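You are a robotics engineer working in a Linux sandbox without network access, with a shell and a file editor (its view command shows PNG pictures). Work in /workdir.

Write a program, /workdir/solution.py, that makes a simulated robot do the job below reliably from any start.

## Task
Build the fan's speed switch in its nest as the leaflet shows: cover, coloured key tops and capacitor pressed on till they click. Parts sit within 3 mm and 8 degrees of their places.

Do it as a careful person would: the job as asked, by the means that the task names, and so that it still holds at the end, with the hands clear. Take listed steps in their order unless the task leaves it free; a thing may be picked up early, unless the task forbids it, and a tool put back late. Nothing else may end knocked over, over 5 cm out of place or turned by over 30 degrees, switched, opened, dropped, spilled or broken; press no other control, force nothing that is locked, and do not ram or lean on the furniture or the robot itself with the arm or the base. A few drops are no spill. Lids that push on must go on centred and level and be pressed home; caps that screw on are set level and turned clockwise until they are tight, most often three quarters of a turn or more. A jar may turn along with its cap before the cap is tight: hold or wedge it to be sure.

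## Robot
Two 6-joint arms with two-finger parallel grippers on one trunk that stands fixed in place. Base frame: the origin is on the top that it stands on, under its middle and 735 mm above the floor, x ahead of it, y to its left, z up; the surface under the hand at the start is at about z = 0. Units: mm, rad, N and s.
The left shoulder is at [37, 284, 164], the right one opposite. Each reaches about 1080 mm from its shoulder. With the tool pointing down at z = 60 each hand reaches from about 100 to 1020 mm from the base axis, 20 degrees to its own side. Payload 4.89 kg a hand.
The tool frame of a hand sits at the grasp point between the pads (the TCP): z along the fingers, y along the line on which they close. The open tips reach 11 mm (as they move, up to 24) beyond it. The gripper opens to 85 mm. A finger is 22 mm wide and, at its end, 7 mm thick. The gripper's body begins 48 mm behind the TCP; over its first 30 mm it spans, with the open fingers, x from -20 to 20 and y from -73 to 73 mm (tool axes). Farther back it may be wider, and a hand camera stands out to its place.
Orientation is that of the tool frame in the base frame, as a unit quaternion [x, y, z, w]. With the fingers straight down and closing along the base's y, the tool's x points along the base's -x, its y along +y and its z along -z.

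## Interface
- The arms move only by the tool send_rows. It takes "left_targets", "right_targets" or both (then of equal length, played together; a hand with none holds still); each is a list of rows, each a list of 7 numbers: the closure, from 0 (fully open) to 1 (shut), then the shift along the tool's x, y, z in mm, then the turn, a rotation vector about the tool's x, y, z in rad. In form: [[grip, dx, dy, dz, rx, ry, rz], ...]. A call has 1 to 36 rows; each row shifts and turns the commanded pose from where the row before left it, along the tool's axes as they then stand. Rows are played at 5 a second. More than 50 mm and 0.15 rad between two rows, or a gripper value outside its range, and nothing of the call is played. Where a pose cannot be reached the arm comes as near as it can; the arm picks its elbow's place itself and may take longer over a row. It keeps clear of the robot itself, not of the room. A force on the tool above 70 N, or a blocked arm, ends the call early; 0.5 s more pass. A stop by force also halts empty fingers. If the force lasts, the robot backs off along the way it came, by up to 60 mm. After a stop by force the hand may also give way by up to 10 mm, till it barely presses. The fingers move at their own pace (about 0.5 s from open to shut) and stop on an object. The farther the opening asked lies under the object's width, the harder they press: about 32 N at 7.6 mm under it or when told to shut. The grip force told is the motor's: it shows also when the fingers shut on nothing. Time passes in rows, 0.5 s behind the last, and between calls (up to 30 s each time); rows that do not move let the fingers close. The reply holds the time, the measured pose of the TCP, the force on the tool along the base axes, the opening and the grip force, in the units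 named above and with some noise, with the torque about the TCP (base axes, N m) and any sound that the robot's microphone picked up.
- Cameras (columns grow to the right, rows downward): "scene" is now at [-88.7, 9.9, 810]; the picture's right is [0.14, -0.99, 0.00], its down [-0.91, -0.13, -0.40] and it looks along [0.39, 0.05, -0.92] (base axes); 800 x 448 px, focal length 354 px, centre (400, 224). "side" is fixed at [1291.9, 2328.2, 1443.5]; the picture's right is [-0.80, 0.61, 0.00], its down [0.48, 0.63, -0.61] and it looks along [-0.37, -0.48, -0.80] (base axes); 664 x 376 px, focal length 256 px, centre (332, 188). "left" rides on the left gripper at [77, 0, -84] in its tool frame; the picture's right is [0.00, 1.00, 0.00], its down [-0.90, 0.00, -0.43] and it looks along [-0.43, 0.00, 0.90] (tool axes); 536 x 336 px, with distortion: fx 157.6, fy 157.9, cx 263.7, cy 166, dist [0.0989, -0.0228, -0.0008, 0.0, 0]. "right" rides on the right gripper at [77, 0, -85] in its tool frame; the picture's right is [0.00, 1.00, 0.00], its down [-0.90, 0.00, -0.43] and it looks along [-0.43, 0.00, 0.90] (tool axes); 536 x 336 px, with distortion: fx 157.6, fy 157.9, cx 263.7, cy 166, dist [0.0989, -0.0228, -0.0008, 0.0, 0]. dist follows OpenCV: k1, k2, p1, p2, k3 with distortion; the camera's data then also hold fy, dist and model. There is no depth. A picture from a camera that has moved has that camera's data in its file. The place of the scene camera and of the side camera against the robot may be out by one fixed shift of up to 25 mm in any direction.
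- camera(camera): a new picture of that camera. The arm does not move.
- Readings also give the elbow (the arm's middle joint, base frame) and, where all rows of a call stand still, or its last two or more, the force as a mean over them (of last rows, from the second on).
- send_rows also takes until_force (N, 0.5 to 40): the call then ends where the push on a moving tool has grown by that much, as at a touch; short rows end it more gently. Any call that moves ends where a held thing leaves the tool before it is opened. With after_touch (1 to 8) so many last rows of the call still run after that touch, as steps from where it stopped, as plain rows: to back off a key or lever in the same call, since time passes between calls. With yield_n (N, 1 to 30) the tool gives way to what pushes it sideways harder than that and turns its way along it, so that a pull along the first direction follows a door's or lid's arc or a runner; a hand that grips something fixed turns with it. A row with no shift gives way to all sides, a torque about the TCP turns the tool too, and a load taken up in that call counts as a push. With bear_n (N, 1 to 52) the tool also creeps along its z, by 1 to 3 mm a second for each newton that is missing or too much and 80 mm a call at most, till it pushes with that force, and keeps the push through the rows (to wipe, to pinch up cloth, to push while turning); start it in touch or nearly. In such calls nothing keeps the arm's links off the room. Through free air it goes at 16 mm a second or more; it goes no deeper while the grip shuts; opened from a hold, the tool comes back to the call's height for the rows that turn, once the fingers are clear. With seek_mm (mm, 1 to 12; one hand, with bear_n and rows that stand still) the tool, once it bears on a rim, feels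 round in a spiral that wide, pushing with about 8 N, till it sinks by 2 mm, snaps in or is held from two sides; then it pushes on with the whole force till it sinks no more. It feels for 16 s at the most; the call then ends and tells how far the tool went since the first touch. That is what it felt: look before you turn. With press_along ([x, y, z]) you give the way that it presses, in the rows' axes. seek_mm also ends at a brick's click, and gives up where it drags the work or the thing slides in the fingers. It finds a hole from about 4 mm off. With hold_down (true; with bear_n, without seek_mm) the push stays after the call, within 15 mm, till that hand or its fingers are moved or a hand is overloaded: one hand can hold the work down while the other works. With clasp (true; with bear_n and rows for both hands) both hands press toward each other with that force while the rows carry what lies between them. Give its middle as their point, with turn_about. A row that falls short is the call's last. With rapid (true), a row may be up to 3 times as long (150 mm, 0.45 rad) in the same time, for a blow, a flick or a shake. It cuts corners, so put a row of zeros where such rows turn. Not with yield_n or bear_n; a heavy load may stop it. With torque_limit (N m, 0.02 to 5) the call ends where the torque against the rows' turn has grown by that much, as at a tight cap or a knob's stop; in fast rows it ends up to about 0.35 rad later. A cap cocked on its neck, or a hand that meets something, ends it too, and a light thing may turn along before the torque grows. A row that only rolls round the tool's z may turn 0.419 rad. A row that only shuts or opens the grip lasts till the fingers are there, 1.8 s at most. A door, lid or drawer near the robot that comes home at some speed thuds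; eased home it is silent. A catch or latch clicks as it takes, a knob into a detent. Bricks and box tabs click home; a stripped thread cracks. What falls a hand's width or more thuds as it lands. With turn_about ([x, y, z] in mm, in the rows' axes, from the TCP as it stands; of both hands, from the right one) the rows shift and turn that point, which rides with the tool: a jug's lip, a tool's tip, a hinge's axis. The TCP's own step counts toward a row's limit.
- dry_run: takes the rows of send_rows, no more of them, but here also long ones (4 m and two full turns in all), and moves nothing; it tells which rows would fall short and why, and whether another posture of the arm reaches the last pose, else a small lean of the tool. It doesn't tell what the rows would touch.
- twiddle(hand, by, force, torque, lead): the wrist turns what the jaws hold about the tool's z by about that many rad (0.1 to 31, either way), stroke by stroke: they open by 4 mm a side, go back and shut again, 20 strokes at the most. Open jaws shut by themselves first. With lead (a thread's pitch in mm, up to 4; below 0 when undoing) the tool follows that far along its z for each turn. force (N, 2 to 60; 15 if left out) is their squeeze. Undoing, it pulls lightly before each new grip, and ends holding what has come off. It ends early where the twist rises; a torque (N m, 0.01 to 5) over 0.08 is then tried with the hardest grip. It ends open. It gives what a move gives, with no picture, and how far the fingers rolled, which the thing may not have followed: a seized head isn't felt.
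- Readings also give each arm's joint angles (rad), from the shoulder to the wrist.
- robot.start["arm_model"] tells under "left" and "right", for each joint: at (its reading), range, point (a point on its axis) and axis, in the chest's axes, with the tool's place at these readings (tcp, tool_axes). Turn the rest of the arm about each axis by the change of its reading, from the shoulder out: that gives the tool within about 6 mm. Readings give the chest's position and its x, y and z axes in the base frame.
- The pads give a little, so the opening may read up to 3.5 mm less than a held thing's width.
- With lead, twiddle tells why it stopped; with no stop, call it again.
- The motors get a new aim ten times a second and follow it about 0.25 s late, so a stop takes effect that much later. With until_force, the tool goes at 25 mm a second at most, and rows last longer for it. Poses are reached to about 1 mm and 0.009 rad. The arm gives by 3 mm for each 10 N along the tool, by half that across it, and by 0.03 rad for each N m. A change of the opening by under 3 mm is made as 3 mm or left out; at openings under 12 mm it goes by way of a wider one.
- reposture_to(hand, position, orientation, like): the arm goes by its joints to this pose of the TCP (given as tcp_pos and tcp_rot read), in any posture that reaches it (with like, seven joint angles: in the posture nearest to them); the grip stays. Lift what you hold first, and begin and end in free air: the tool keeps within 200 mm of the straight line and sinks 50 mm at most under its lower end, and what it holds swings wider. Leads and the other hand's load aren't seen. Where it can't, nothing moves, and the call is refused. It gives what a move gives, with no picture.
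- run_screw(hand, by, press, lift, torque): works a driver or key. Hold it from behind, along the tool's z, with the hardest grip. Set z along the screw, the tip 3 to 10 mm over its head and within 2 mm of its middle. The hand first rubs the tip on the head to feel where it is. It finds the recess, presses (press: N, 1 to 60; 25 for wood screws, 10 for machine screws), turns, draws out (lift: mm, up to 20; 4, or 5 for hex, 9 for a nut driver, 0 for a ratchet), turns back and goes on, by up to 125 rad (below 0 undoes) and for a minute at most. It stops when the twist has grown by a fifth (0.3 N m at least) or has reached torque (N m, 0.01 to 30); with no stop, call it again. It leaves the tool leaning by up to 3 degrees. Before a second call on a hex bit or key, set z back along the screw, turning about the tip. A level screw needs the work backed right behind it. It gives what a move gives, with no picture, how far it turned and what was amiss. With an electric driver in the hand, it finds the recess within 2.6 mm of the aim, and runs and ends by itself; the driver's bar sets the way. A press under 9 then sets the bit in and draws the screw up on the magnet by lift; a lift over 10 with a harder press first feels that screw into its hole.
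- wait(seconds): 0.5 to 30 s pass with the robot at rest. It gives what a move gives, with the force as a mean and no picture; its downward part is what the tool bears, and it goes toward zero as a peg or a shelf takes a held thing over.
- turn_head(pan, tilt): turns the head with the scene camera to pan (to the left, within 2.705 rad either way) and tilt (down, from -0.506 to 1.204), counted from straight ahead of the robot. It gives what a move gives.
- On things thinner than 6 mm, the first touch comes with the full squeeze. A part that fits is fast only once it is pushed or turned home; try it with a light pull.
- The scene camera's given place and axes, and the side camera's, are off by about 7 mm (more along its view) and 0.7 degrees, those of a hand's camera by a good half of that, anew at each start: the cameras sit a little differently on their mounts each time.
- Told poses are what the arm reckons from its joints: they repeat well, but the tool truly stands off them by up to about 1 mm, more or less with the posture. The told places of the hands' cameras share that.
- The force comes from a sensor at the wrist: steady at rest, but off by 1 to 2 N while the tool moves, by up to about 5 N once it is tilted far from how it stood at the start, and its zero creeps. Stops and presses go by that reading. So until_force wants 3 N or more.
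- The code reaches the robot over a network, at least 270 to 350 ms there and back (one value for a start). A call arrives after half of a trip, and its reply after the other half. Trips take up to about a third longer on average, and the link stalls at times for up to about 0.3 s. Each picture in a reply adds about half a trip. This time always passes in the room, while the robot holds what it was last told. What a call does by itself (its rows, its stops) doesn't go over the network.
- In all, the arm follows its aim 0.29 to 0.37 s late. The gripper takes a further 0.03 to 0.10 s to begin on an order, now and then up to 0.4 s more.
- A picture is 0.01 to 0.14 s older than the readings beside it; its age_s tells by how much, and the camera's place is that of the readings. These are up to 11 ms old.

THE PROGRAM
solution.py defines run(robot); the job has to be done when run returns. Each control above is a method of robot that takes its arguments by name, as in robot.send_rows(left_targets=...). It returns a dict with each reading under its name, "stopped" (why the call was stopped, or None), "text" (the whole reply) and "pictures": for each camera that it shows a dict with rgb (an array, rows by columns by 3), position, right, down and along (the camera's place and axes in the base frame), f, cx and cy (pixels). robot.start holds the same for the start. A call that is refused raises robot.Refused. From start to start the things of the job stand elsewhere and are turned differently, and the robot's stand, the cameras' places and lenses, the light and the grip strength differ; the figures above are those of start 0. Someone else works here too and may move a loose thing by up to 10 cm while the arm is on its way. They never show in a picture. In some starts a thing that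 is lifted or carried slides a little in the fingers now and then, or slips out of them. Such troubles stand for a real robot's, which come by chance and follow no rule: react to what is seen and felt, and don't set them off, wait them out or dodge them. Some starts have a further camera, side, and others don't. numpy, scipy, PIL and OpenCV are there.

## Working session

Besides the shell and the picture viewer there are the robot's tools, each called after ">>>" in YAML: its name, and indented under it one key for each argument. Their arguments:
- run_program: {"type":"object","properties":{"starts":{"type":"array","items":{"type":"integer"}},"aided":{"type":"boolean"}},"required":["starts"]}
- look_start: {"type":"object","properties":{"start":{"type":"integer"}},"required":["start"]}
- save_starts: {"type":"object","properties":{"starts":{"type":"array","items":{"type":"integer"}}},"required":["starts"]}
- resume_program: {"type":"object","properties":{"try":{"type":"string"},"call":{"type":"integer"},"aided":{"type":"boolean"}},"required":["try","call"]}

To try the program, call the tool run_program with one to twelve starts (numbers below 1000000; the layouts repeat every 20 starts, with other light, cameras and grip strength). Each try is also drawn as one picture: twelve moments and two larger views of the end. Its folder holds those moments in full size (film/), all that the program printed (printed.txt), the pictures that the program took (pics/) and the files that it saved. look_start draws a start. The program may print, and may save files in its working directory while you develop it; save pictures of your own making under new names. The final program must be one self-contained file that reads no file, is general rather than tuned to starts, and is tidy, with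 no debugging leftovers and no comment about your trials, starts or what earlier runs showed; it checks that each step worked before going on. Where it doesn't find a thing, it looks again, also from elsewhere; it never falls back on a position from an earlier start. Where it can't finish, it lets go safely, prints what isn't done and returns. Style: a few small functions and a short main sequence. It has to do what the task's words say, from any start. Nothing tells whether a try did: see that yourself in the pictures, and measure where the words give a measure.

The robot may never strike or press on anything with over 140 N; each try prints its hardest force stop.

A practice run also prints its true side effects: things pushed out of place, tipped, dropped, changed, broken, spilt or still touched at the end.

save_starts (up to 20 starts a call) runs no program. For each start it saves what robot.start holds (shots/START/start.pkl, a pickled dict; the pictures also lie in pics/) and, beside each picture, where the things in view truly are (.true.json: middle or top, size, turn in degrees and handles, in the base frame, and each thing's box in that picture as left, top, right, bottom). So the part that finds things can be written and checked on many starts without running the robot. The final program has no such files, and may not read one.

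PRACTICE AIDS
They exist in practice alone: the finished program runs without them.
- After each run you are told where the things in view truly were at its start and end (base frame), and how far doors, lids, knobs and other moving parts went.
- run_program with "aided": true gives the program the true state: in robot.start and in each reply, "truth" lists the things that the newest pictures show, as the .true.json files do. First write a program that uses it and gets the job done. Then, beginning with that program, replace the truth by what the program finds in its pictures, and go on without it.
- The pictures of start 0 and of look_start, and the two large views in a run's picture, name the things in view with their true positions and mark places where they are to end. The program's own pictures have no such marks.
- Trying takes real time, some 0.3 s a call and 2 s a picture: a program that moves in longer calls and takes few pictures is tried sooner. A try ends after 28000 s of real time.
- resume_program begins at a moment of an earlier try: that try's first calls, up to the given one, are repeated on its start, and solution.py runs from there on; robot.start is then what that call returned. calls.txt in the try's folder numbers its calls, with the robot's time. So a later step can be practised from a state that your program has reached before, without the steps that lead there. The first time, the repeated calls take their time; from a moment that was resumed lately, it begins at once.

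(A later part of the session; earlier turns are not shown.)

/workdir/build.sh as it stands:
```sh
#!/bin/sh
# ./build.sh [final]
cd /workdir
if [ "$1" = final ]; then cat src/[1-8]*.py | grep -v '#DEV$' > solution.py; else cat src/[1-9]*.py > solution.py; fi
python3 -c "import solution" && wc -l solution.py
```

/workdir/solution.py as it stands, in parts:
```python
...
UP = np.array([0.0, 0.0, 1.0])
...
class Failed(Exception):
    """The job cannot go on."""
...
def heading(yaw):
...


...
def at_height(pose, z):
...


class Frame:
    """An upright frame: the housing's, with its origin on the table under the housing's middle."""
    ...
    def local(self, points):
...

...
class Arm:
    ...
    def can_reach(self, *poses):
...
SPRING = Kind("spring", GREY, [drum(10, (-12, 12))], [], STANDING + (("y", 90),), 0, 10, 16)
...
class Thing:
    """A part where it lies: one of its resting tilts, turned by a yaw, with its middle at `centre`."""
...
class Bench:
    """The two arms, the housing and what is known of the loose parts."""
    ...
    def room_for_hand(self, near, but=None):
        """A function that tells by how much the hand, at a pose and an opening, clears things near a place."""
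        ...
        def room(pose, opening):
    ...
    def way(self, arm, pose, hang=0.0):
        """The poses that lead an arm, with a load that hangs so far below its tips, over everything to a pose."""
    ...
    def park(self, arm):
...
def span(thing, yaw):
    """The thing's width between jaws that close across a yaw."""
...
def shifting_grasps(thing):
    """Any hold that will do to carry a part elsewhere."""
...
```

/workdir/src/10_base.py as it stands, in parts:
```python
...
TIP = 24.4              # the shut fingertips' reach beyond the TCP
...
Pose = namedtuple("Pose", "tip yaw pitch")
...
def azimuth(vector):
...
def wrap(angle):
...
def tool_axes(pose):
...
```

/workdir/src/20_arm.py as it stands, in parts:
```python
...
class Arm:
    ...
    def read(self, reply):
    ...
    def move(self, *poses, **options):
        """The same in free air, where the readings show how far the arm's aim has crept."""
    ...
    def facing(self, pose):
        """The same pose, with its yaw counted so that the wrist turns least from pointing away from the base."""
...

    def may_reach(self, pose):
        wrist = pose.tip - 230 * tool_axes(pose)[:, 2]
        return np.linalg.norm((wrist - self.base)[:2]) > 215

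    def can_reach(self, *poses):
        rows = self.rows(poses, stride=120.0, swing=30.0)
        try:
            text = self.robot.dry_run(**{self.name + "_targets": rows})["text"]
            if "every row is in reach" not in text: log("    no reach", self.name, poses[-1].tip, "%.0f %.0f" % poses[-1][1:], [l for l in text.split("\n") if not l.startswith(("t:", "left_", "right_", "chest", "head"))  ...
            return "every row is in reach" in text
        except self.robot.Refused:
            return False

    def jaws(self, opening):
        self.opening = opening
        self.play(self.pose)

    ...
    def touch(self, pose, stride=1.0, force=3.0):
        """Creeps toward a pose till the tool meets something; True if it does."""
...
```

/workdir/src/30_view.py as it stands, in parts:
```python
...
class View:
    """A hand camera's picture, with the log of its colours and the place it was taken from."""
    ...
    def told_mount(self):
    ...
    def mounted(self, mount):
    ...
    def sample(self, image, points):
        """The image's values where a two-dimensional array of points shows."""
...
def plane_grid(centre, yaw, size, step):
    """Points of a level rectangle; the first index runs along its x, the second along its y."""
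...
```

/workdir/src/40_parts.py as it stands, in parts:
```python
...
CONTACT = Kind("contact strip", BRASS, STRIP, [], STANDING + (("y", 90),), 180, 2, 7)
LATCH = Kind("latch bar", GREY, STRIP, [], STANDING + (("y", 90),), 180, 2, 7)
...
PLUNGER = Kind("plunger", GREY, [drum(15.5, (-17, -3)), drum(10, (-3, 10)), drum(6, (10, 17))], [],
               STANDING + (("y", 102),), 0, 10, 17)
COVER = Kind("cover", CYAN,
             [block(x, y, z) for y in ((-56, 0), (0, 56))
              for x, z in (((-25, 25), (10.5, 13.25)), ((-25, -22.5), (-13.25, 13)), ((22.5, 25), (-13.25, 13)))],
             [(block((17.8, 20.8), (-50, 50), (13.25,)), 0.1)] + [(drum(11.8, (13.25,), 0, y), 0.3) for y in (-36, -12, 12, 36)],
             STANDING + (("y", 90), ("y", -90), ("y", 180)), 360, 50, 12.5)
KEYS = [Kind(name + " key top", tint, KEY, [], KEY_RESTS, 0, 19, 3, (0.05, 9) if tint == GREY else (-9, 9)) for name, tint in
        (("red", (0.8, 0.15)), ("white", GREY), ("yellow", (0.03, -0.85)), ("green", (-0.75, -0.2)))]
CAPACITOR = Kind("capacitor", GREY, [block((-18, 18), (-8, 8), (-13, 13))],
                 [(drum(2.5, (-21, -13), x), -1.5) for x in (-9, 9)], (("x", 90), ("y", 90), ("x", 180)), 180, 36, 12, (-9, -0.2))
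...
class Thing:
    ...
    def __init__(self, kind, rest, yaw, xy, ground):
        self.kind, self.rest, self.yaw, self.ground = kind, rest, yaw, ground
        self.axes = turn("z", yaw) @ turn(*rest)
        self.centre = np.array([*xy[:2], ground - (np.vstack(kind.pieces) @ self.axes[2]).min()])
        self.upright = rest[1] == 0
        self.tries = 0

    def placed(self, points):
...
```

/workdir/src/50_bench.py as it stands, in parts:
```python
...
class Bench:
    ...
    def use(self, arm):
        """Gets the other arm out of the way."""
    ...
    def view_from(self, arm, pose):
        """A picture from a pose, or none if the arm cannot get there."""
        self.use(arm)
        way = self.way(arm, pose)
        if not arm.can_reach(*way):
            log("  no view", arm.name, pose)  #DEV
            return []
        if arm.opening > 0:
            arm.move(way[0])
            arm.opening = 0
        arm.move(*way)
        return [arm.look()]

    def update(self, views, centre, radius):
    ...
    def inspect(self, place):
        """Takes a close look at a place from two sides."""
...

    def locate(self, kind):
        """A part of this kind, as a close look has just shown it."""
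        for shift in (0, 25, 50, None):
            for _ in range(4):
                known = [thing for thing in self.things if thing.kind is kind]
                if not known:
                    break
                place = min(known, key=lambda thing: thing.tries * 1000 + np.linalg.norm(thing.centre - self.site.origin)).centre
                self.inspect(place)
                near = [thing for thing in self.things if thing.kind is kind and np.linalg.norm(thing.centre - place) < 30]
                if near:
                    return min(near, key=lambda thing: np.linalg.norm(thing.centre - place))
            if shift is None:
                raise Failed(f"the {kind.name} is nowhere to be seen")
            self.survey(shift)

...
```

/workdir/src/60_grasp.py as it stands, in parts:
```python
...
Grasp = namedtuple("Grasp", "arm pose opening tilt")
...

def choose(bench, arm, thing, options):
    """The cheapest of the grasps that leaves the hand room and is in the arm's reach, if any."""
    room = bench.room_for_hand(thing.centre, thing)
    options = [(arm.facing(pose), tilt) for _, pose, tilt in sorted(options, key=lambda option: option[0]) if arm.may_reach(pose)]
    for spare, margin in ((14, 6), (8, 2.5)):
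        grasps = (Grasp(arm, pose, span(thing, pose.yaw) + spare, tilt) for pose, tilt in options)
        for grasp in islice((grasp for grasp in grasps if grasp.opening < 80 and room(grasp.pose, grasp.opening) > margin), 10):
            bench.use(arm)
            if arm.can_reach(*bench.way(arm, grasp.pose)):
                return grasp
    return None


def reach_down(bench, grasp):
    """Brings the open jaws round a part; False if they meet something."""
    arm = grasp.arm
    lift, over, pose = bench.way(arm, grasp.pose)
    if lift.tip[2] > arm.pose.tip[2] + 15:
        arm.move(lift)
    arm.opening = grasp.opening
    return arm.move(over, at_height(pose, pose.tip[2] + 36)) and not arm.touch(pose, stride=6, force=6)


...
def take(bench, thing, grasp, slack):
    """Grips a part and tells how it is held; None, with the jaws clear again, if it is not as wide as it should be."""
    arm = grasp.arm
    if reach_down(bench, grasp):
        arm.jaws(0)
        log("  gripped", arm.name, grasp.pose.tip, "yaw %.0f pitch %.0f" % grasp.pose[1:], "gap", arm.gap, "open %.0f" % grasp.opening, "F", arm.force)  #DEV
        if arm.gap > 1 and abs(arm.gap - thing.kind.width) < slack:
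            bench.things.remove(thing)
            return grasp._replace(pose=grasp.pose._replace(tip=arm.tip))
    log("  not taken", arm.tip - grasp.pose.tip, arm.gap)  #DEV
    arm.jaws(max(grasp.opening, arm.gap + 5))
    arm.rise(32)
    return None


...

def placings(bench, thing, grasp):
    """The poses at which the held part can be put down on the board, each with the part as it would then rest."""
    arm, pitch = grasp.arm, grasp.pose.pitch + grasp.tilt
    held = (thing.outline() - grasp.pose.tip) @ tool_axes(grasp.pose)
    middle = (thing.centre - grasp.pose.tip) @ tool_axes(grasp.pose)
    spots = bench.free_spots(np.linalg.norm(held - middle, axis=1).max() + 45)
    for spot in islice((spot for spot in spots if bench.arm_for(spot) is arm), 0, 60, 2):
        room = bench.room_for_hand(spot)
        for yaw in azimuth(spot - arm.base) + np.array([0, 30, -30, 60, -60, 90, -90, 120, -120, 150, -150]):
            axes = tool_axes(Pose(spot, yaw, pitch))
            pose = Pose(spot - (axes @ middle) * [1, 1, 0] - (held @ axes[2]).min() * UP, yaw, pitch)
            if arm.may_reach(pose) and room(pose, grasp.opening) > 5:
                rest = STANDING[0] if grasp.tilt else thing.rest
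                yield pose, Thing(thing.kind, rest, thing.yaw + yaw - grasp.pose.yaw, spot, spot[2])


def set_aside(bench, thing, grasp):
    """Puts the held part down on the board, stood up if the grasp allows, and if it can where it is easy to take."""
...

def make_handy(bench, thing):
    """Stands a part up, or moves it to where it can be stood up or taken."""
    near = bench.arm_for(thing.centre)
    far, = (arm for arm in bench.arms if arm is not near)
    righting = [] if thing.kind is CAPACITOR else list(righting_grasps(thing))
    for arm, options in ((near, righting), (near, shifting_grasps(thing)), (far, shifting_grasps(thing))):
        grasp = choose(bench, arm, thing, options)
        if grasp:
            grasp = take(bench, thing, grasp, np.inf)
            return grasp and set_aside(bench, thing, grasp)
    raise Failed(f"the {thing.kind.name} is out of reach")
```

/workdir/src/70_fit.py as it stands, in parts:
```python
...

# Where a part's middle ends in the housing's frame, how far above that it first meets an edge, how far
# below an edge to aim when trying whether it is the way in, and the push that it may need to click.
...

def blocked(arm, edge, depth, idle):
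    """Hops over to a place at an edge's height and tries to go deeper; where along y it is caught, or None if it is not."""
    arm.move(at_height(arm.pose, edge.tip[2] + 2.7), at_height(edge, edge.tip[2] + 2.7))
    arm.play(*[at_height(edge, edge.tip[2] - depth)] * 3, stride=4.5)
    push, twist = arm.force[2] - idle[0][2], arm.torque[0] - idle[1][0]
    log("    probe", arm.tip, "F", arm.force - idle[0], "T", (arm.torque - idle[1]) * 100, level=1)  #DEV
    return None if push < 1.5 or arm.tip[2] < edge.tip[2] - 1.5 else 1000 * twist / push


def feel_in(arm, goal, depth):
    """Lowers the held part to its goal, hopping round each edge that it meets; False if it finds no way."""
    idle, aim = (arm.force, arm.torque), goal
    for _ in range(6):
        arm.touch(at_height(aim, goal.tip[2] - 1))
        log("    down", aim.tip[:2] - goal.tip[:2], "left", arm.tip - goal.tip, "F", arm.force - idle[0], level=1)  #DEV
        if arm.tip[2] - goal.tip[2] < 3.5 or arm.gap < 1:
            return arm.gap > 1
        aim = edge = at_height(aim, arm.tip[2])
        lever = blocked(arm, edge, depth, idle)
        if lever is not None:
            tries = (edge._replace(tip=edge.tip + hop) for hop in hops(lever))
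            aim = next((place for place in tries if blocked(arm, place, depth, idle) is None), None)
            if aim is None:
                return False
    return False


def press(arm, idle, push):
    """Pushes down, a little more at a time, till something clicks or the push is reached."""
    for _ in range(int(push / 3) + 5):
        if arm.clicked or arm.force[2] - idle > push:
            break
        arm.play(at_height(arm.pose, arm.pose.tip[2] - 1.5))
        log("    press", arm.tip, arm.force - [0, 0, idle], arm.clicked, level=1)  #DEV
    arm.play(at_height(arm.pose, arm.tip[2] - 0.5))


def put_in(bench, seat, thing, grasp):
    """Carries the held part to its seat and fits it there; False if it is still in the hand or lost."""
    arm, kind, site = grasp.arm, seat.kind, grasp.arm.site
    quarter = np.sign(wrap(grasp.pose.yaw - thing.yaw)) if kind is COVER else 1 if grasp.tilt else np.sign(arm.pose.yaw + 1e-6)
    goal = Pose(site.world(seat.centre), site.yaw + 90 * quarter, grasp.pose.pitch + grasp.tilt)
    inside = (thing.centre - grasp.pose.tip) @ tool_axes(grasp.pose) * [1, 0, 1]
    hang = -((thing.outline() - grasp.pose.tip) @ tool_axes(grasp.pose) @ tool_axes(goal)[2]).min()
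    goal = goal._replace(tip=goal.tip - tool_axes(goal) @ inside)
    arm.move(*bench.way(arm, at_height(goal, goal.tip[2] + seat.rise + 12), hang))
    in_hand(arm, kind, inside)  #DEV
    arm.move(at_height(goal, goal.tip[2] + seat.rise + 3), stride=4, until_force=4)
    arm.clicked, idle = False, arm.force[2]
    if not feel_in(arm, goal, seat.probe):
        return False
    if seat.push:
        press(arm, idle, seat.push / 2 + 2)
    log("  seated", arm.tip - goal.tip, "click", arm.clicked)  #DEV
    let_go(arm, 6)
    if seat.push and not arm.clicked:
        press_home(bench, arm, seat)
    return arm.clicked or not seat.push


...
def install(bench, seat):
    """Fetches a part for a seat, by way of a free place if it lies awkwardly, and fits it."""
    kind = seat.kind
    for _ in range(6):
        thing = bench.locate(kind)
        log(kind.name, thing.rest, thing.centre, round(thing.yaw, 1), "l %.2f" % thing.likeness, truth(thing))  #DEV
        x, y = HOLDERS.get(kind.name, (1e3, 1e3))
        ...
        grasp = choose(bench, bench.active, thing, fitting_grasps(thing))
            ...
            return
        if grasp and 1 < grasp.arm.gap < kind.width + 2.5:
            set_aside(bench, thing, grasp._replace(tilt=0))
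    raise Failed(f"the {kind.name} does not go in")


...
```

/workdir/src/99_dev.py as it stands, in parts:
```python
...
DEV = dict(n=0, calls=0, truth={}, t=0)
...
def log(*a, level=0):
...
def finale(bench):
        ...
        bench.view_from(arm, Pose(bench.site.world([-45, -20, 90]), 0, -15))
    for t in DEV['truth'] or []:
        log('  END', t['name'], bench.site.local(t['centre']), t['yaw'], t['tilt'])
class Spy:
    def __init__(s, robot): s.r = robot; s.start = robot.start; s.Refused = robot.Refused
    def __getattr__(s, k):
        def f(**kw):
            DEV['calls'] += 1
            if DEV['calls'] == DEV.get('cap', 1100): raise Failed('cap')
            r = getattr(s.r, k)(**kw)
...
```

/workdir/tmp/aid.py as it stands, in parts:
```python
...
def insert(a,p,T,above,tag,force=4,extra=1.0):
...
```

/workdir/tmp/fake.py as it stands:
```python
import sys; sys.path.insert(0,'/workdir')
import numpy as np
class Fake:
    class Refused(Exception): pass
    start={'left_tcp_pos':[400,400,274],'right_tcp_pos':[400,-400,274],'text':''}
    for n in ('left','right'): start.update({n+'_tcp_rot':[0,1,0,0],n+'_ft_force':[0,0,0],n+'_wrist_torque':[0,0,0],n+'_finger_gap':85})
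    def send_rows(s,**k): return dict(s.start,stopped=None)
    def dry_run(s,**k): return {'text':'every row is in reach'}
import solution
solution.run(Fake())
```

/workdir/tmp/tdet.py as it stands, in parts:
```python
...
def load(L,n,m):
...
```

```bash
cd /workdir; cat > tmp/rm.py <<'E'
import re,sys
sys.path.insert(0,'/workdir')
exec(open('src/10_base.py').read()); exec(open('src/20_arm.py').read()); exec(open('src/30_view.py').read()); exec(open('src/40_parts.py').read()); exec(open('src/50_bench.py').read())
np.set_printoptions(suppress=True,precision=0,linewidth=160)
rows=[]
for l in open('runs/019_start2/log.txt'):
    m=re.search(r'no reach (\w+) \[([^\]]*)\] (\S+) (\S+) .*?\(row \d+: ([^;]*); short by (\S+)',l)
    if m:
        if 'other arm' in m[5]: continue
        rows.append((0,Pose(np.array(m[2].split(),float),float(m[3]),float(m[4])),m[5][-12:],float(m[6])))
    m=re.search(r'\[([^\]]*)\] d \d+ az \S+ [SRF] yaw (\S+) pitch (\S+) open \S+ z (\S+)',l)
    if m:
        t=np.array(m[1].split(),float); t[2]=float(m[4]); rows.append((1,Pose(t,float(m[2]),float(m[3])),'',0))
out=[]
for ok,p,why,short in rows:
    base=np.array([60,420*np.sign(p.tip[1]),0]); A=tool_axes(p)
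    d=lambda q: np.linalg.norm((p.tip+A@np.array(q,float)-base)[:2])
    out.append((round(d([88,0,-110])),ok,round(d([0,0,0])),round(d([0,0,-100])),round(d([0,0,-230])),round(wrap(p.yaw-azimuth(p.tip-base))),round(p.pitch),why,short))
seen=set()
for o in sorted(out):
    k=(o[0]//3,o[1],o[5]//10,o[6])
    if k not in seen: print(o); seen.add(k)
E
python3 tmp/rm.py | head -70; grep "other arm" runs/019_start2/log.txt | sed 's/.*no reach//' | sed 's/\[.[a-z]* hand would fall short//' | cut -c1-130 | awk 'NR%4==0' | head -20
```

```text
(93, 0, 114, 164, 229, 0, 30, "robot's body", 23.0)
(94, 0, 115, 163, 227, 16, 30, "robot's body", 26.0)
(94, 0, 115, 163, 228, -15, 30, "robot's body", 20.0)
(98, 0, 115, 160, 221, 32, 30, "robot's body", 22.0)
(98, 0, 115, 160, 222, -31, 30, "robot's body", 20.0)
(102, 1, 158, 184, 217, -5, 15, '', 0)
(105, 1, 161, 187, 221, 3, 15, '', 0)
(106, 0, 122, 164, 224, 38, 30, "robot's body", 55.0)
(107, 0, 122, 163, 222, -41, 30, "robot's body", 21.0)
(108, 0, 123, 164, 223, -41, 30, "robot's body", 21.0)
(110, 0, 126, 169, 229, -37, 30, "robot's body", 41.0)
(111, 1, 130, 178, 241, -21, 30, '', 0)
(111, 1, 167, 193, 226, -5, 15, '', 0)
(112, 1, 132, 180, 243, -20, 30, '', 0)
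(113, 0, 128, 169, 227, 42, 30, "robot's body", 18.0)
(114, 0, 126, 162, 217, 51, 30, "robot's body", 61.0)
(114, 0, 133, 179, 241, 26, 30, "robot's body", 47.0)
(114, 1, 168, 192, 225, -17, 15, '', 0)
(117, 0, 129, 165, 220, -51, 30, "robot's body", 45.0)
(117, 1, 137, 187, 251, 11, 30, '', 0)
(117, 1, 173, 198, 232, -9, 15, '', 0)
(117, 1, 173, 198, 232, 9, 15, '', 0)
(119, 1, 140, 190, 255, 8, 30, '', 0)
(120, 0, 136, 177, 237, 39, 30, "robot's body", 9.0)
(121, 0, 138, 182, 243, -34, 30, "robot's body", 47.0)
(121, 0, 172, 196, 228, -21, 15, "robot's body", 49.0)
(121, 0, 172, 196, 228, 21, 15, "robot's body", 4.0)
(121, 1, 141, 188, 251, 23, 30, '', 0)
(122, 0, 167, 189, 219, -32, 15, "robot's body", 6.0)
(122, 1, 143, 192, 256, 12, 30, '', 0)
(123, 1, 143, 191, 255, 18, 30, '', 0)
(123, 1, 145, 195, 260, 2, 30, '', 0)
(126, 0, 113, 177, 265, -32, 45, "robot's body", 41.0)
(126, 0, 137, 171, 224, 54, 30, "robot's body", 27.0)
(126, 0, 138, 172, 226, -54, 30, "robot's body", 29.0)
(127, 0, 141, 180, 237, -45, 30, "robot's body", 19.0)
(128, 0, 166, 187, 215, 40, 15, "robot's body", 12.0)
(128, 1, 146, 191, 252, 31, 30, '', 0)
(129, 0, 119, 170, 250, 56, 45, "robot's body", 8.0)
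(130, 0, 147, 191, 251, -34, 30, "robot's body", 45.0)
(131, 0, 172, 193, 223, 36, 15, "robot's body", 29.0)
(132, 0, 122, 174, 255, 54, 45, "robot's body", 5.0)
(133, 0, 142, 172, 223, -60, 30, "robot's body", 40.0)
(133, 0, 172, 193, 222, -39, 15, "robot's body", 11.0)
(135, 0, 125, 178, 259, 52, 45, "robot's body", 59.0)
(135, 1, 119, 190, 282, 0, 45, '', 0)
(135, 1, 153, 198, 260, -29, 30, '', 0)
(139, 1, 127, 187, 273, -39, 45, '', 0)
(141, 0, 139, 162, 224, -84, 45, "robot's body", 20.0)
(145, 0, 139, 179, 252, -67, 45, "robot's body", 51.0)
(148, 0, 139, 170, 244, -82, 52, "robot's body", 10.0)
(149, 0, 141, 186, 262, -61, 45, "robot's body", 52.0)
(153, 0, 139, 171, 254, -84, 60, "robot's body", 16.0)
(155, 0, 121, 185, 285, 54, 59, "robot's body", 8.0)
(155, 1, 140, 210, 302, 9, 45, '', 0)
(157, 0, 121, 186, 287, 54, 60, "robot's body", 8.0)
(164, 0, 167, 183, 220, 79, 30, "robot's body", 39.0)
(164, 1, 151, 214, 301, -33, 45, '', 0)
(168, 1, 127, 201, 306, -39, 59, '', 0)
(172, 1, 168, 196, 259, 77, 45, '', 0)
(179, 1, 266, 266, 266, -9, 0, '', 0)
(183, 1, 168, 237, 328, -13, 45, '', 0)
(185, 1, 168, 205, 286, 77, 59, '', 0)
(216, 1, 168, 252, 362, -13, 59, '', 0)
(314, 1, 266, 351, 462, -9, 59, '', 0)
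(339, 1, 266, 266, 266, 141, 0, '', 0)
(348, 0, 261, 261, 261, 171, 0, 'he shoulder)', 15.0)
 right [136.2 330.9  11. ] 153 60 : row 6, 7, 8, 9 (row 6: the arm would meet the other arm; short by 15.0 mm and 0.052 rad; no cl
 right [136.5 330.7   9.3] 153 45 : row 7, 8, 9 (row 7: the arm would meet the other arm; short by 114.0 mm and 0.384 rad; no clea
 right [136.1 330.1  11. ] 138 60 : row 7, 8, 9 (row 7: the arm would meet the other arm; short by 118.0 mm and 0.367 rad; no clea
 right [120.3 291.1   7. ] 39 30 : row 7, 8, 9 (row 7: the arm would meet the other arm; short by 48.0 mm and 0.052 rad; no clear 
 right [132.  300.6  11. ] 219 60 : row 7, 8, 9, 10 (row 7: the arm would meet the other arm; short by 48.0 mm and 0.244 rad; no c
 right [126.1 295.9   3. ] 39 0 : row 7, 8, 9 (row 7: the arm would meet the other arm; short by 49.0 mm and 0.052 rad; no clear p
 right [124.6 294.6   5.8] 39 15 : row 7, 8, 9 (row 7: the arm would meet the other arm; short by 49.0 mm and 0.052 rad; no clear 
 right [120.3 291.1   7. ] 39 30 : row 7, 8, 9 (row 7: the arm would meet the other arm; short by 48.0 mm and 0.052 rad; no clear 
 right [132.  300.6  11. ] 219 60 : row 7, 8, 9, 10 (row 7: the arm would meet the other arm; short by 48.0 mm and 0.244 rad; no c
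 right [126.1 295.9   3. ] 39 0 : row 7, 8, 9 (row 7: the arm would meet the other arm; short by 49.0 mm and 0.052 rad; no clear p
 right [124.6 294.6   5.8] 39 15 : row 7, 8, 9 (row 7: the arm would meet the other arm; short by 49.0 mm and 0.052 rad; no clear 
 left [ 164.  -347.     1.5] 86 0 : row 7, 8, 9 (row 7: the arm would meet the other arm; short by 61.0 mm and 0.105 rad; no clear
 left [ 163.9 -348.1    4.3] 86 15 : row 7, 8, 9 (row 7: the arm would meet the other arm; short by 19.0 mm and 0.035 rad; no clea
 left [ 163.7 -352.     1.5] -94 0 : row 7, 8, 9 (row 7: the arm would meet the other arm; short by 63.0 mm and 0.122 rad; no clea
 left [ 164. -347.    3.] 86 0 : row 7, 8, 9 (row 7: the arm would meet the other arm; short by 61.0 mm and 0.105 rad; no clear po
 left [ 163.9 -347.9    5.8] 86 15 : row 7, 8, 9 (row 7: the arm would meet the other arm; short by 18.0 mm and 0.035 rad; no clea
 left [ 164.  -347.     1.5] 86 0 : row 7, 8, 9 (row 7: the arm would meet the other arm; short by 61.0 mm and 0.105 rad; no clear
 left [ 163.9 -348.1    4.3] 86 15 : row 7, 8, 9 (row 7: the arm would meet the other arm; short by 19.0 mm and 0.035 rad; no clea
 left [ 163.7 -352.     1.5] -94 0 : row 7, 8, 9 (row 7: the arm would meet the other arm; short by 63.0 mm and 0.122 rad; no clea
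 left [ 164. -347.    3.] 86 0 : row 7, 8, 9 (row 7: the arm would meet the other arm; short by 61.0 mm and 0.105 rad; no clear po
```

```bash
cd /workdir; cat > tmp/crop.py <<'E'
import pickle,sys
for f in ['src/10_base.py','src/20_arm.py','src/30_view.py']: exec(open(f).read())
ims=[]
for L,n,c in ((2,'left1',(135,315)),(4,'right1',(164,-347)),(10,'right2',(170,-178)),(15,'right1',(174,-297))):
    d=pickle.load(open(f'runs/00{7 if L<10 else 8}_start{L}/{n}.pkl','rb')); v=View(d['pic'],d['p'],d['p']+TIP*d['R'][:,2]); v.mounted(v.told_mount())
    g=plane_grid(np.array([*c,5.]),0,(120,120),0.5)
    im=v.sample(d['pic']['rgb'],g)[::-1,::-1]
    ims.append(im[...,::-1])
cv2.imwrite('tmp/c.png',np.hstack(ims))
E
python3 tmp/crop.py
```

```text
(no output)
```

View /workdir/tmp/c.png

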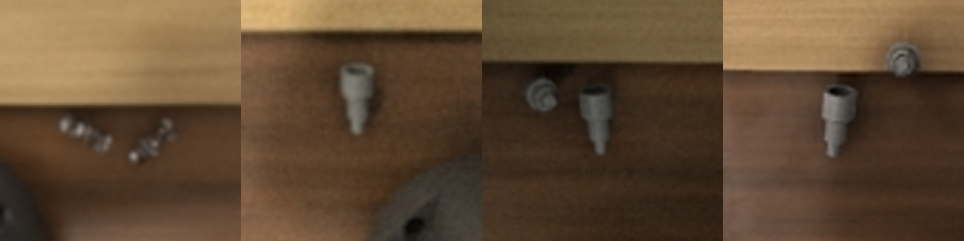

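```bash
cd /workdir; cat > tmp/roomA.py <<'E'
import sys; sys.path.insert(0,'/workdir')
from solution import *
from tmp.fake0 import Fake
b=Bench(Fake()); b.site=Frame([310,0,0],0)
for name,A,others in (('A',Thing(SPRING,('y',90),60,np.array([134.,332]),0),[]),('B',Thing(SPRING,('y',90),-51,np.array([130.,299]),0),[Thing(SPRING,('y',90),60,np.array([134.,332]),0)])):
  b.things=[A]+others; room=b.room_for_hand(A.centre,A); print(name)
  seen={}
  for cost,pose,t in shifting_grasps(A):
    rel=wrap(pose.yaw-azimuth(A.centre-b.arms[0].base))
    if abs(rel)<50 and pose.pitch>=30:
        for spare in (14,8,5):
            r=room(pose,span(A,pose.yaw)+spare)
            if r>1.5: seen.setdefault((round(rel),pose.pitch),[]).append((spare,round(r,1),round(pose.tip[2]-11*np.sin(np.radians(pose.pitch)),1),round(np.linalg.norm((pose.tip-b.arms[0].base)[:2]))))
  for k in sorted(seen): print('  ',k,'span %.0f'%span(A,k[0]+azimuth(A.centre-b.arms[0].base)),[tuple(map(float,x)) for x in seen[k][:3]])
E
head -9 tmp/fake.py | grep -v "import solution" > tmp/fake0.py; python3 tmp/roomA.py | grep -v gap
```

```text
A
   (20, 30) span 24 [(5.0, 50.2, 1.5, 103.0)]
   (20, 45) span 24 [(5.0, 31.2, 3.0, 103.0)]
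   (35, 30) span 26 [(14.0, 46.8, 1.5, 109.0), (8.0, 46.8, 1.5, 109.0), (5.0, 46.8, 1.5, 109.0)]
   (35, 45) span 26 [(14.0, 29.7, 1.5, 105.0), (8.0, 29.7, 1.5, 105.0), (5.0, 29.7, 1.5, 105.0)]
   (35, 60) span 26 [(14.0, 4.8, 3.0, 104.0), (8.0, 4.8, 3.0, 104.0), (5.0, 4.8, 3.0, 104.0)]
   (50, 30) span 26 [(14.0, 41.2, 1.5, 110.0), (8.0, 41.2, 1.5, 110.0), (5.0, 41.2, 1.5, 110.0)]
   (50, 45) span 26 [(14.0, 29.7, 1.5, 110.0), (8.0, 29.7, 1.5, 110.0), (5.0, 29.7, 1.5, 110.0)]
   (50, 60) span 26 [(14.0, 13.4, 1.5, 107.0), (8.0, 13.4, 1.5, 107.0), (5.0, 13.4, 1.5, 107.0)]
B
   (9, 30) span 10 [(8.0, 1.8, 3.0, 128.0), (5.0, 1.9, 3.0, 128.0)]
   (9, 45) span 10 [(5.0, 2.5, 1.5, 127.0), (8.0, 3.3, 3.0, 127.0), (5.0, 2.9, 3.0, 127.0)]
   (9, 60) span 10 [(5.0, 3.1, 3.0, 127.0)]
```

```bash
cd /workdir; ./build.sh; cat >> solution.py <<'E'
def run(robot):
    bench=Bench(robot)
    for arm in bench.arms: bench.park(arm)
    for arm,az in zip(bench.arms,(-50,35)):
        for pitch in (30,45,60):
            out=[]
            for rel in (-70,-45,-20,0,20,35,50,70):
                lo,hi=85,197
                for _ in range(5):
                    d=(lo+hi)/2
                    p=Pose(arm.base+d*heading(az)+UP*(1.5+11*np.sin(np.radians(pitch))),az+rel,pitch)
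                    if arm.can_reach(*bench.way(arm,p)): hi=d
                    else: lo=d
                out.append('%d:%d'%(rel,hi))
            log('ENV',arm.name,pitch,*out)
E
```

```text
1061 solution.py
```

>>> run_program:
  starts: [2]
  aided: true

```text
start 2: the program ran to its end; ended at 80 s after 242 calls; force stops 0; side effects: none; picture: runs/020_start2/film.png
truly, at the start (base frame, mm): latch bar middle [380.0, 190.0, 19.0], turned -90.0 degrees; contact strip middle [325.0, 190.0, 19.0], turned -90.0 degrees; key plunger middle [204.0, -249.0, 29.0], turned 4.0 degrees; key plunger middle [249.0, -243.0, 29.0], turned -168.0 degrees; key plunger middle [129.0, -165.0, 17.0], turned 94.0 degrees; key plunger middle [161.0, -322.0, 29.0], turned -38.0 degrees; red key top middle [451.0, -22.0, 19.0], turned -164.0 degrees; white key top middle [373.0, -100.0, 19.0], turned -52.0 degrees; yellow key top middle [294.0, -268.0, 19.0], turned 113.0 degrees; green key top middle [306.0, -390.0, 19.0], turned 63.0 degrees; switch cover middle [346.0, -255.0, 25.0], turned -91.0 degrees; run capacitor middle [408.0, 320.0, 20.0], turned -127.0 degrees; speed switch leaflet middle [582.0, 0.0, 133.0], turned -90.0 degrees; speed switch board middle [310.0, 0.0, 11.0], turned -90.0 degrees; switch housing middle [310.0, -20.0, 29.0], turned -90.0 degrees
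truly, at the end (base frame, mm): latch bar middle [380.0, 190.0, 19.0], turned -90.0 degrees; contact strip middle [325.0, 190.0, 19.0], turned -90.0 degrees; key plunger middle [204.0, -249.0, 29.0], turned 4.0 degrees; key plunger middle [249.0, -243.0, 29.0], turned -168.0 degrees; key plunger middle [129.0, -165.0, 17.0], turned 94.0 degrees; red key top middle [451.0, -22.0, 19.0], turned -164.0 degrees; white key top middle [373.0, -100.0, 19.0], turned -52.0 degrees; yellow key top middle [294.0, -268.0, 19.0], turned 113.0 degrees; green key top middle [306.0, -390.0, 19.0], turned 63.0 degrees; switch cover middle [346.0, -255.0, 25.0], turned -91.0 degrees; run capacitor middle [408.0, 320.0, 20.0], turned -127.0 degrees
```

```bash
cd /workdir; f=$(ls -d runs/*_start2 | tail -1)/log.txt; grep ENV $f; grep "no reach" $f | grep -c "no clear posture"; grep "no reach" $f | grep -v "no clear posture" | cut -c1-260 | awk 'NR%5==1' | head -5
```

```text
[0 0s] ENV left 30 -70:179 -45:134 -20:123 0:123 20:130 35:155 50:172 70:197
[0 0s] ENV left 45 -70:148 -45:127 -20:99 0:95 20:99 35:109 50:134 70:169
[0 0s] ENV left 60 -70:144 -45:120 -20:95 0:88 20:88 35:102 50:120 70:141
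[0 0s] ENV right 30 -70:197 -45:169 -20:130 0:123 20:123 35:130 50:141 70:179
[0 0s] ENV right 45 -70:169 -45:127 -20:106 0:95 20:109 35:123 50:137 70:151
[0 0s] ENV right 60 -70:137 -45:120 -20:102 0:88 20:106 35:120 50:134 70:148
64
[0 0s]     no reach left [132.6 333.4   7. ] -70 30 ["left hand would fall short: row 4, 5 (row 4: the arm would meet the robot's body; short by 58.0 mm and 0.209 rad; another posture of the arm reaches the last pose)"]
[0 0s]     no reach left [137.1 328.1   9.3] -95 45 ["left hand would fall short: row 6 (row 6: the arm would meet the robot's body; short by 52.0 mm and 0.0 rad; another posture of the arm reaches the last pose)"]
[0 0s]     no reach left [119.1 349.5   9.3] -30 45 ["left hand would fall short: row 4, 5 (row 4: the arm would meet the robot's body; short by 33.0 mm and 0.087 rad; another posture of the arm reaches the last pose)"]
[0 0s]     no reach left [134.9 330.8  11. ] -95 60 ["left hand would fall short: row 6 (row 6: the arm would meet the robot's body; short by 51.0 mm and 0.0 rad; another posture of the arm reaches the last pose)"]
[0 0s]     no reach left [146.1 317.4  11. ] 20 60 ["left hand would fall short: row 5 (row 5: the arm would meet the robot's body; short by 57.0 mm and 0.0 rad; another posture of the arm reaches the last pose)"]
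```

```bash
cd /workdir; for r in 015_start16 017_start16 017_start12 017_start7; do python3 - $r <<'E'
import os,sys,glob
r='runs/'+sys.argv[1]; fs=sorted(glob.glob(r+'/v*.pkl')); t0=os.path.getmtime(fs[0])
print(sys.argv[1],[(f[-7:-4],round(os.path.getmtime(f)-t0)) for f in fs[::max(1,len(fs)//9)]][:12])
E
done; nproc; ps aux --sort=-%cpu | head -4 | cut -c1-150; for s in 0 3 6 10 15 16; do stat -c '%y' runs/013_start$s/cal.pkl runs/013_start$s/solution.py | cut -c12-19 | tr '\n' ' '; tail -1 runs/013_start$s/calls.txt; done
```

```text
015_start16 [('001', 0), ('010', 45), ('019', 133), ('028', 206), ('037', 468), ('046', 1164), ('055', 1603), ('064', 2039), ('073', 2478), ('082', 5259)]
017_start16 [('001', 0), ('005', 46), ('009', 85), ('013', 153), ('017', 191), ('021', 229), ('025', 267), ('029', 306), ('033', 428), ('037', 890)]
017_start12 [('001', 0), ('006', 60), ('011', 104), ('016', 190), ('021', 244), ('026', 297), ('031', 353), ('036', 598), ('041', 845)]
017_start7 [('001', 0), ('006', 54), ('011', 95), ('016', 177), ('021', 226), ('026', 274), ('031', 322), ('036', 449), ('041', 664), ('046', 806)]
2
USER       PID %CPU %MEM    VSZ   RSS TTY      STAT START   TIME COMMAND
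root         1  0.3  0.3  65408 13076 ?        S<Ll 14:09   1:55 /process_api --firecracker-init --addr 0.0.0.0:2024 --max-ws-buffer-size 32768 --bloc
root      3726  0.3  0.0      0     0 ?        I    22:09   0:01 [kdamond.0]
19:05:23 19:03:17 62 82.3 s send_rows
19:05:24 19:03:16 62 83.8 s send_rows
19:05:50 19:03:49 62 80.6 s send_rows
19:05:20 19:03:16 62 78.1 s send_rows
19:05:15 19:03:15 62 77.0 s send_rows
19:05:40 19:03:48 62 76.9 s send_rows
```

```bash
cd /workdir
python3 - <<'E'
p='src/20_arm.py'; s=open(p).read()
a=s.index('    def may_reach('); b=s.index('    def can_reach(')
s=s[:a]+'''    def may_reach(self, pose):
        """Whether the fingertips, the camera and the wrist keep far enough from the arm's base."""
        points = pose.tip + np.array([[0, 0, 0], [88, 0, -110], [0, 0, -230]]) @ tool_axes(pose).T
        return (np.linalg.norm((points - self.base)[:, :2], axis=1) > (88, 100, 215)).all()

'''+s[b:]
s=s.replace('''    def jaws(self''','''    @property
    def holding(self):
        return self.opening == 0 and self.gap > 1

    def jaws(self''')
open(p,'w').write(s)

p='src/60_grasp.py'; s=open(p).read()
a=s.index('def choose('); b=s.index('def reach_down(')
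s=s[:a]+'''def choose(bench, arm, thing, options):
    """The cheapest of the grasps that leaves the hand room and is in the arm's reach, if any."""
    room, too_far = bench.room_for_hand(thing.centre, thing), []
    options = [(arm.facing(pose), tilt) for _, pose, tilt in sorted(options, key=lambda option: option[0]) if arm.may_reach(pose)]
    for spare, margin in ((14, 6), (8, 2.5), (5, 1.2)):
        for pose, tilt in options:
            opening = span(thing, pose.yaw) + spare
            if opening < 80 and too_far.count(pose[1:]) < 2 and len(too_far) < 30 and room(pose, opening) > margin:
                bench.use(arm)
                if arm.can_reach(*bench.way(arm, pose)):
                    return Grasp(arm, pose, opening, tilt)
                too_far.append(pose[1:])
    return None


'''+s[b:]
s=s.replace('''                arm.move(*way)
                arm.touch(at_height(pose, pose.tip[2] - 2), stride=1.5)
''','''                if not carry(bench, arm, way):
                    return
                arm.touch(at_height(pose, pose.tip[2] - 2), stride=1.5)
''')
s=s.replace('''def placings(''','''def carry(bench, arm, way):
    """Moves the held part along a way; False, after a look for it, if it has dropped out."""
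    for _ in range(3):
        if arm.move(*way):
            break
        arm.jaws(0)
        if not arm.holding:
            break
    if not arm.holding:
        log("  DROPPED at", arm.tip)  #DEV
        bench.inspect(arm.tip * [1, 1, 0])
    return arm.holding


def placings(''')
s=s.replace('''    """Stands a part up, or moves it to where it can be stood up or taken."""''','''    """Stands a part up, or moves it to where it can be stood up or taken; False if there is no hold on it."""''')
s=s.replace('''            return grasp and set_aside(bench, thing, grasp)
    raise Failed(f"the {thing.kind.name} is out of reach")
''','''            if grasp:
                set_aside(bench, thing, grasp)
            return bool(grasp)
    return False
''')
s=s.replace("        if arm.gap > 1 and abs(arm.gap - thing.kind.width) < slack:","        if arm.holding and abs(arm.gap - thing.kind.width) < slack:")
open(p,'w').write(s)

p='src/50_bench.py'; s=open(p).read()
s=s.replace('''    def locate(self, kind):
        """A part of this kind, as a close look has just shown it."""''','''    def locate(self, kind, skip):
        """A part of this kind, as a close look has just shown it: the nearest to the housing after skipping so many."""''')
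s=s.replace('''                known = [thing for thing in self.things if thing.kind is kind]
''','''                known = [thing.centre for thing in self.things if thing.kind is kind]
''').replace('''                place = min(known, key=lambda thing: thing.tries * 1000 + np.linalg.norm(thing.centre - self.site.origin)).centre
''','''                place = sorted(known, key=lambda centre: np.linalg.norm(centre - self.site.origin))[skip % len(known)]
''')
open(p,'w').write(s)
p='src/40_parts.py'; s=open(p).read()
s=s.replace("        self.tries = 0\n","")
open(p,'w').write(s)

p='src/70_fit.py'; s=open(p).read()
a=s.index('# Where a part'); b=s.index('def blocked(')
s=s[:a]+'''# Where a part's middle ends in the housing's frame; how far above that it first meets an edge; how far along
# x and y to search at that edge and at lower ones; how deep to aim when trying for the way in; and the push
# that it may need to click.
Seat = namedtuple("Seat", "kind centre rise reaches probe push", defaults=[((2.8, 2.8), (1.9, 1.9)), 1.3, 0])
PEGS = (36, 12, -12, -36)
STEPS = ([Seat(strip, (x, 0, 24), 29, ((1, 5.5), (1.9, 1))) for strip, x in ((CONTACT, -14.3), (LATCH, 14.3))]
         + [Seat(SPRING, (0, y, 29), 13) for y in PEGS]
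         + [Seat(PLUNGER, (0, y, 48), 10) for y in PEGS]
         + [Seat(COVER, (0, 0, 35.25), 24, ((2.8, 1), (1, 3.7)), push=40)]
         + [Seat(key, (0, y, 64.5), 7, push=16) for key, y in zip(KEYS, PEGS)]
         + [Seat(CAPACITOR, (0, -82, 40), 8, ((1, 3.7), (1, 1)), 6, 40)])


def hops(reach, lever):
    """Sideways offsets to try, the likeliest first: a long part that is caught by one end has to go the other way."""
    grid = [np.array([x, y, 0]) * 0.9 for x in range(-3, 4) for y in range(-6, 7) if x or y]
    sizes = [np.linalg.norm(hop[:2] / reach) for hop in grid]
    ranks = [size + (abs(lever) > 35 and hop[1] * lever > 0) for hop, size in zip(grid, sizes)]
    return [grid[index] for index in np.argsort(ranks) if sizes[index] <= 1]


'''+s[b:]
a=s.index('def feel_in('); b=s.index('def press(')
s=s[:a]+'''def feel_in(arm, seat, goal):
    """Lowers the held part to its goal, hopping round each edge that it meets; False if it finds no way."""
    idle, aim = (arm.force, arm.torque), goal
    for _ in range(6):
        arm.touch(at_height(aim, goal.tip[2] - 1))
        log("    down", aim.tip[:2] - goal.tip[:2], "left", arm.tip - goal.tip, "F", arm.force - idle[0], level=1)  #DEV
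        height = arm.tip[2] - goal.tip[2]
        if height < 3.5 or not arm.holding:
            return arm.holding
        aim = edge = at_height(aim, arm.tip[2])
        lever = blocked(arm, edge, seat.probe, idle)
        if lever is not None:
            places = (edge._replace(tip=edge.tip + hop) for hop in hops(seat.reaches[int(height < seat.rise - 3)], lever))
            aim = next((place for place in places if blocked(arm, place, seat.probe, idle) is None), None)
            if aim is None:
                return False
    return False


'''+s[b:]
s=s.replace("    if not feel_in(arm, goal, seat.probe):","    if not feel_in(arm, seat, goal):")
s=s.replace('''    arm.move(*bench.way(arm, at_height(goal, goal.tip[2] + seat.rise + 12), hang))
''','''    if not carry(bench, arm, bench.way(arm, at_height(goal, goal.tip[2] + seat.rise + 12), hang)):
        return False
''')
s=s.replace('''    kind = seat.kind
    for _ in range(6):
        thing = bench.locate(kind)
''','''    kind, skip = seat.kind, 0
    for _ in range(8):
        thing = bench.locate(kind, skip)
''').replace('''            make_handy(bench, thing)
''','''            skip = 0 if make_handy(bench, thing) else skip + 1
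''').replace("        if grasp and 1 < grasp.arm.gap < kind.width + 2.5:","        if grasp and grasp.arm.holding:")
s=s.replace('raise Failed(f"the {kind.name} does not go in")','raise Failed(f"the {kind.name} could not be brought into its seat")')
open(p,'w').write(s)
p='src/99_dev.py'; s=open(p).read()
s=s.replace("DEV.get('cap', 1100)","DEV.get('cap', 900)")
s=s.replace('''    for t in DEV['truth'] or []:
        log('  END', t['name'], bench.site.local(t['centre']), t['yaw'], t['tilt'])
''','''    log('  END', *['%s %s%s' % (t['name'].split()[-2][:3] + t['name'].split()[-1][:3], bench.site.local(t['centre']).round().astype(int), ' tilt %d' % t['tilt'] if t['tilt'] else '') for t in DEV['truth'] or [] if not any(k in t['name'] for k in ('board', 'leaflet', 'housing'))])
''')
open(p,'w').write(s)
E
./build.sh; sed -n '/^def carry/,/^def placings/p' solution.py | head -5; python3 -m pyflakes solution.py 2>/dev/null | head; python3 - <<'E'
import sys; sys.path.insert(0,'/workdir')
from solution import *
for s in (STEPS[0],STEPS[2],STEPS[10],STEPS[-1]):
    for r in s.reaches: print(s.kind.name,r,[tuple((h[:2]/.9).round().astype(int).tolist()) for h in hops(r,50 if s is STEPS[0] else 0)])
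E
```

```text
1086 solution.py
def carry(bench, arm, way):
    """Moves the held part along a way; False, after a look for it, if it has dropped out."""
    for _ in range(3):
        if arm.move(*way):
            break
contact strip (1, 5.5) [(0, -1), (0, -2), (0, -3), (0, -4), (0, -5), (-1, 0), (1, 0), (-1, -1), (1, -1), (-1, -2), (1, -2), (0, -6), (0, 1), (0, 2), (0, 3), (0, 4), (0, 5), (1, 1), (-1, 1), (1, 2), (-1, 2), (0, 6)]
contact strip (1.9, 1) [(1, 0), (-1, 0), (0, -1), (-2, 0), (2, 0), (0, 1)]
spring (2.8, 2.8) [(1, 0), (0, -1), (0, 1), (-1, 0), (-1, -1), (-1, 1), (1, 1), (1, -1), (0, 2), (-2, 0), (0, -2), (2, 0), (-1, -2), (-1, 2), (1, -2), (-2, -1), (1, 2), (2, 1), (2, -1), (-2, 1), (2, -2), (-2, -2), (-2, 2), (2, 2), (0, -3), (-3, 0), (3, 0), (0, 3)]
spring (1.9, 1.9) [(1, 0), (0, -1), (0, 1), (-1, 0), (-1, -1), (-1, 1), (1, 1), (1, -1), (0, 2), (-2, 0), (0, -2), (2, 0)]
cover (2.8, 1) [(1, 0), (-1, 0), (-2, 0), (2, 0), (0, 1), (0, -1), (1, 1), (-1, -1), (-1, 1), (1, -1), (3, 0), (-3, 0)]
cover (1, 3.7) [(0, 1), (0, -1), (0, -2), (0, 2), (0, -3), (0, 3), (1, 0), (-1, 0), (-1, -1), (-1, 1), (1, 1), (1, -1), (0, -4), (0, 4)]
capacitor (1, 3.7) [(0, 1), (0, -1), (0, -2), (0, 2), (0, -3), (0, 3), (1, 0), (-1, 0), (-1, -1), (-1, 1), (1, 1), (1, -1), (0, -4), (0, 4)]
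capacitor (1, 1) [(1, 0), (0, -1), (0, 1), (-1, 0)]
```

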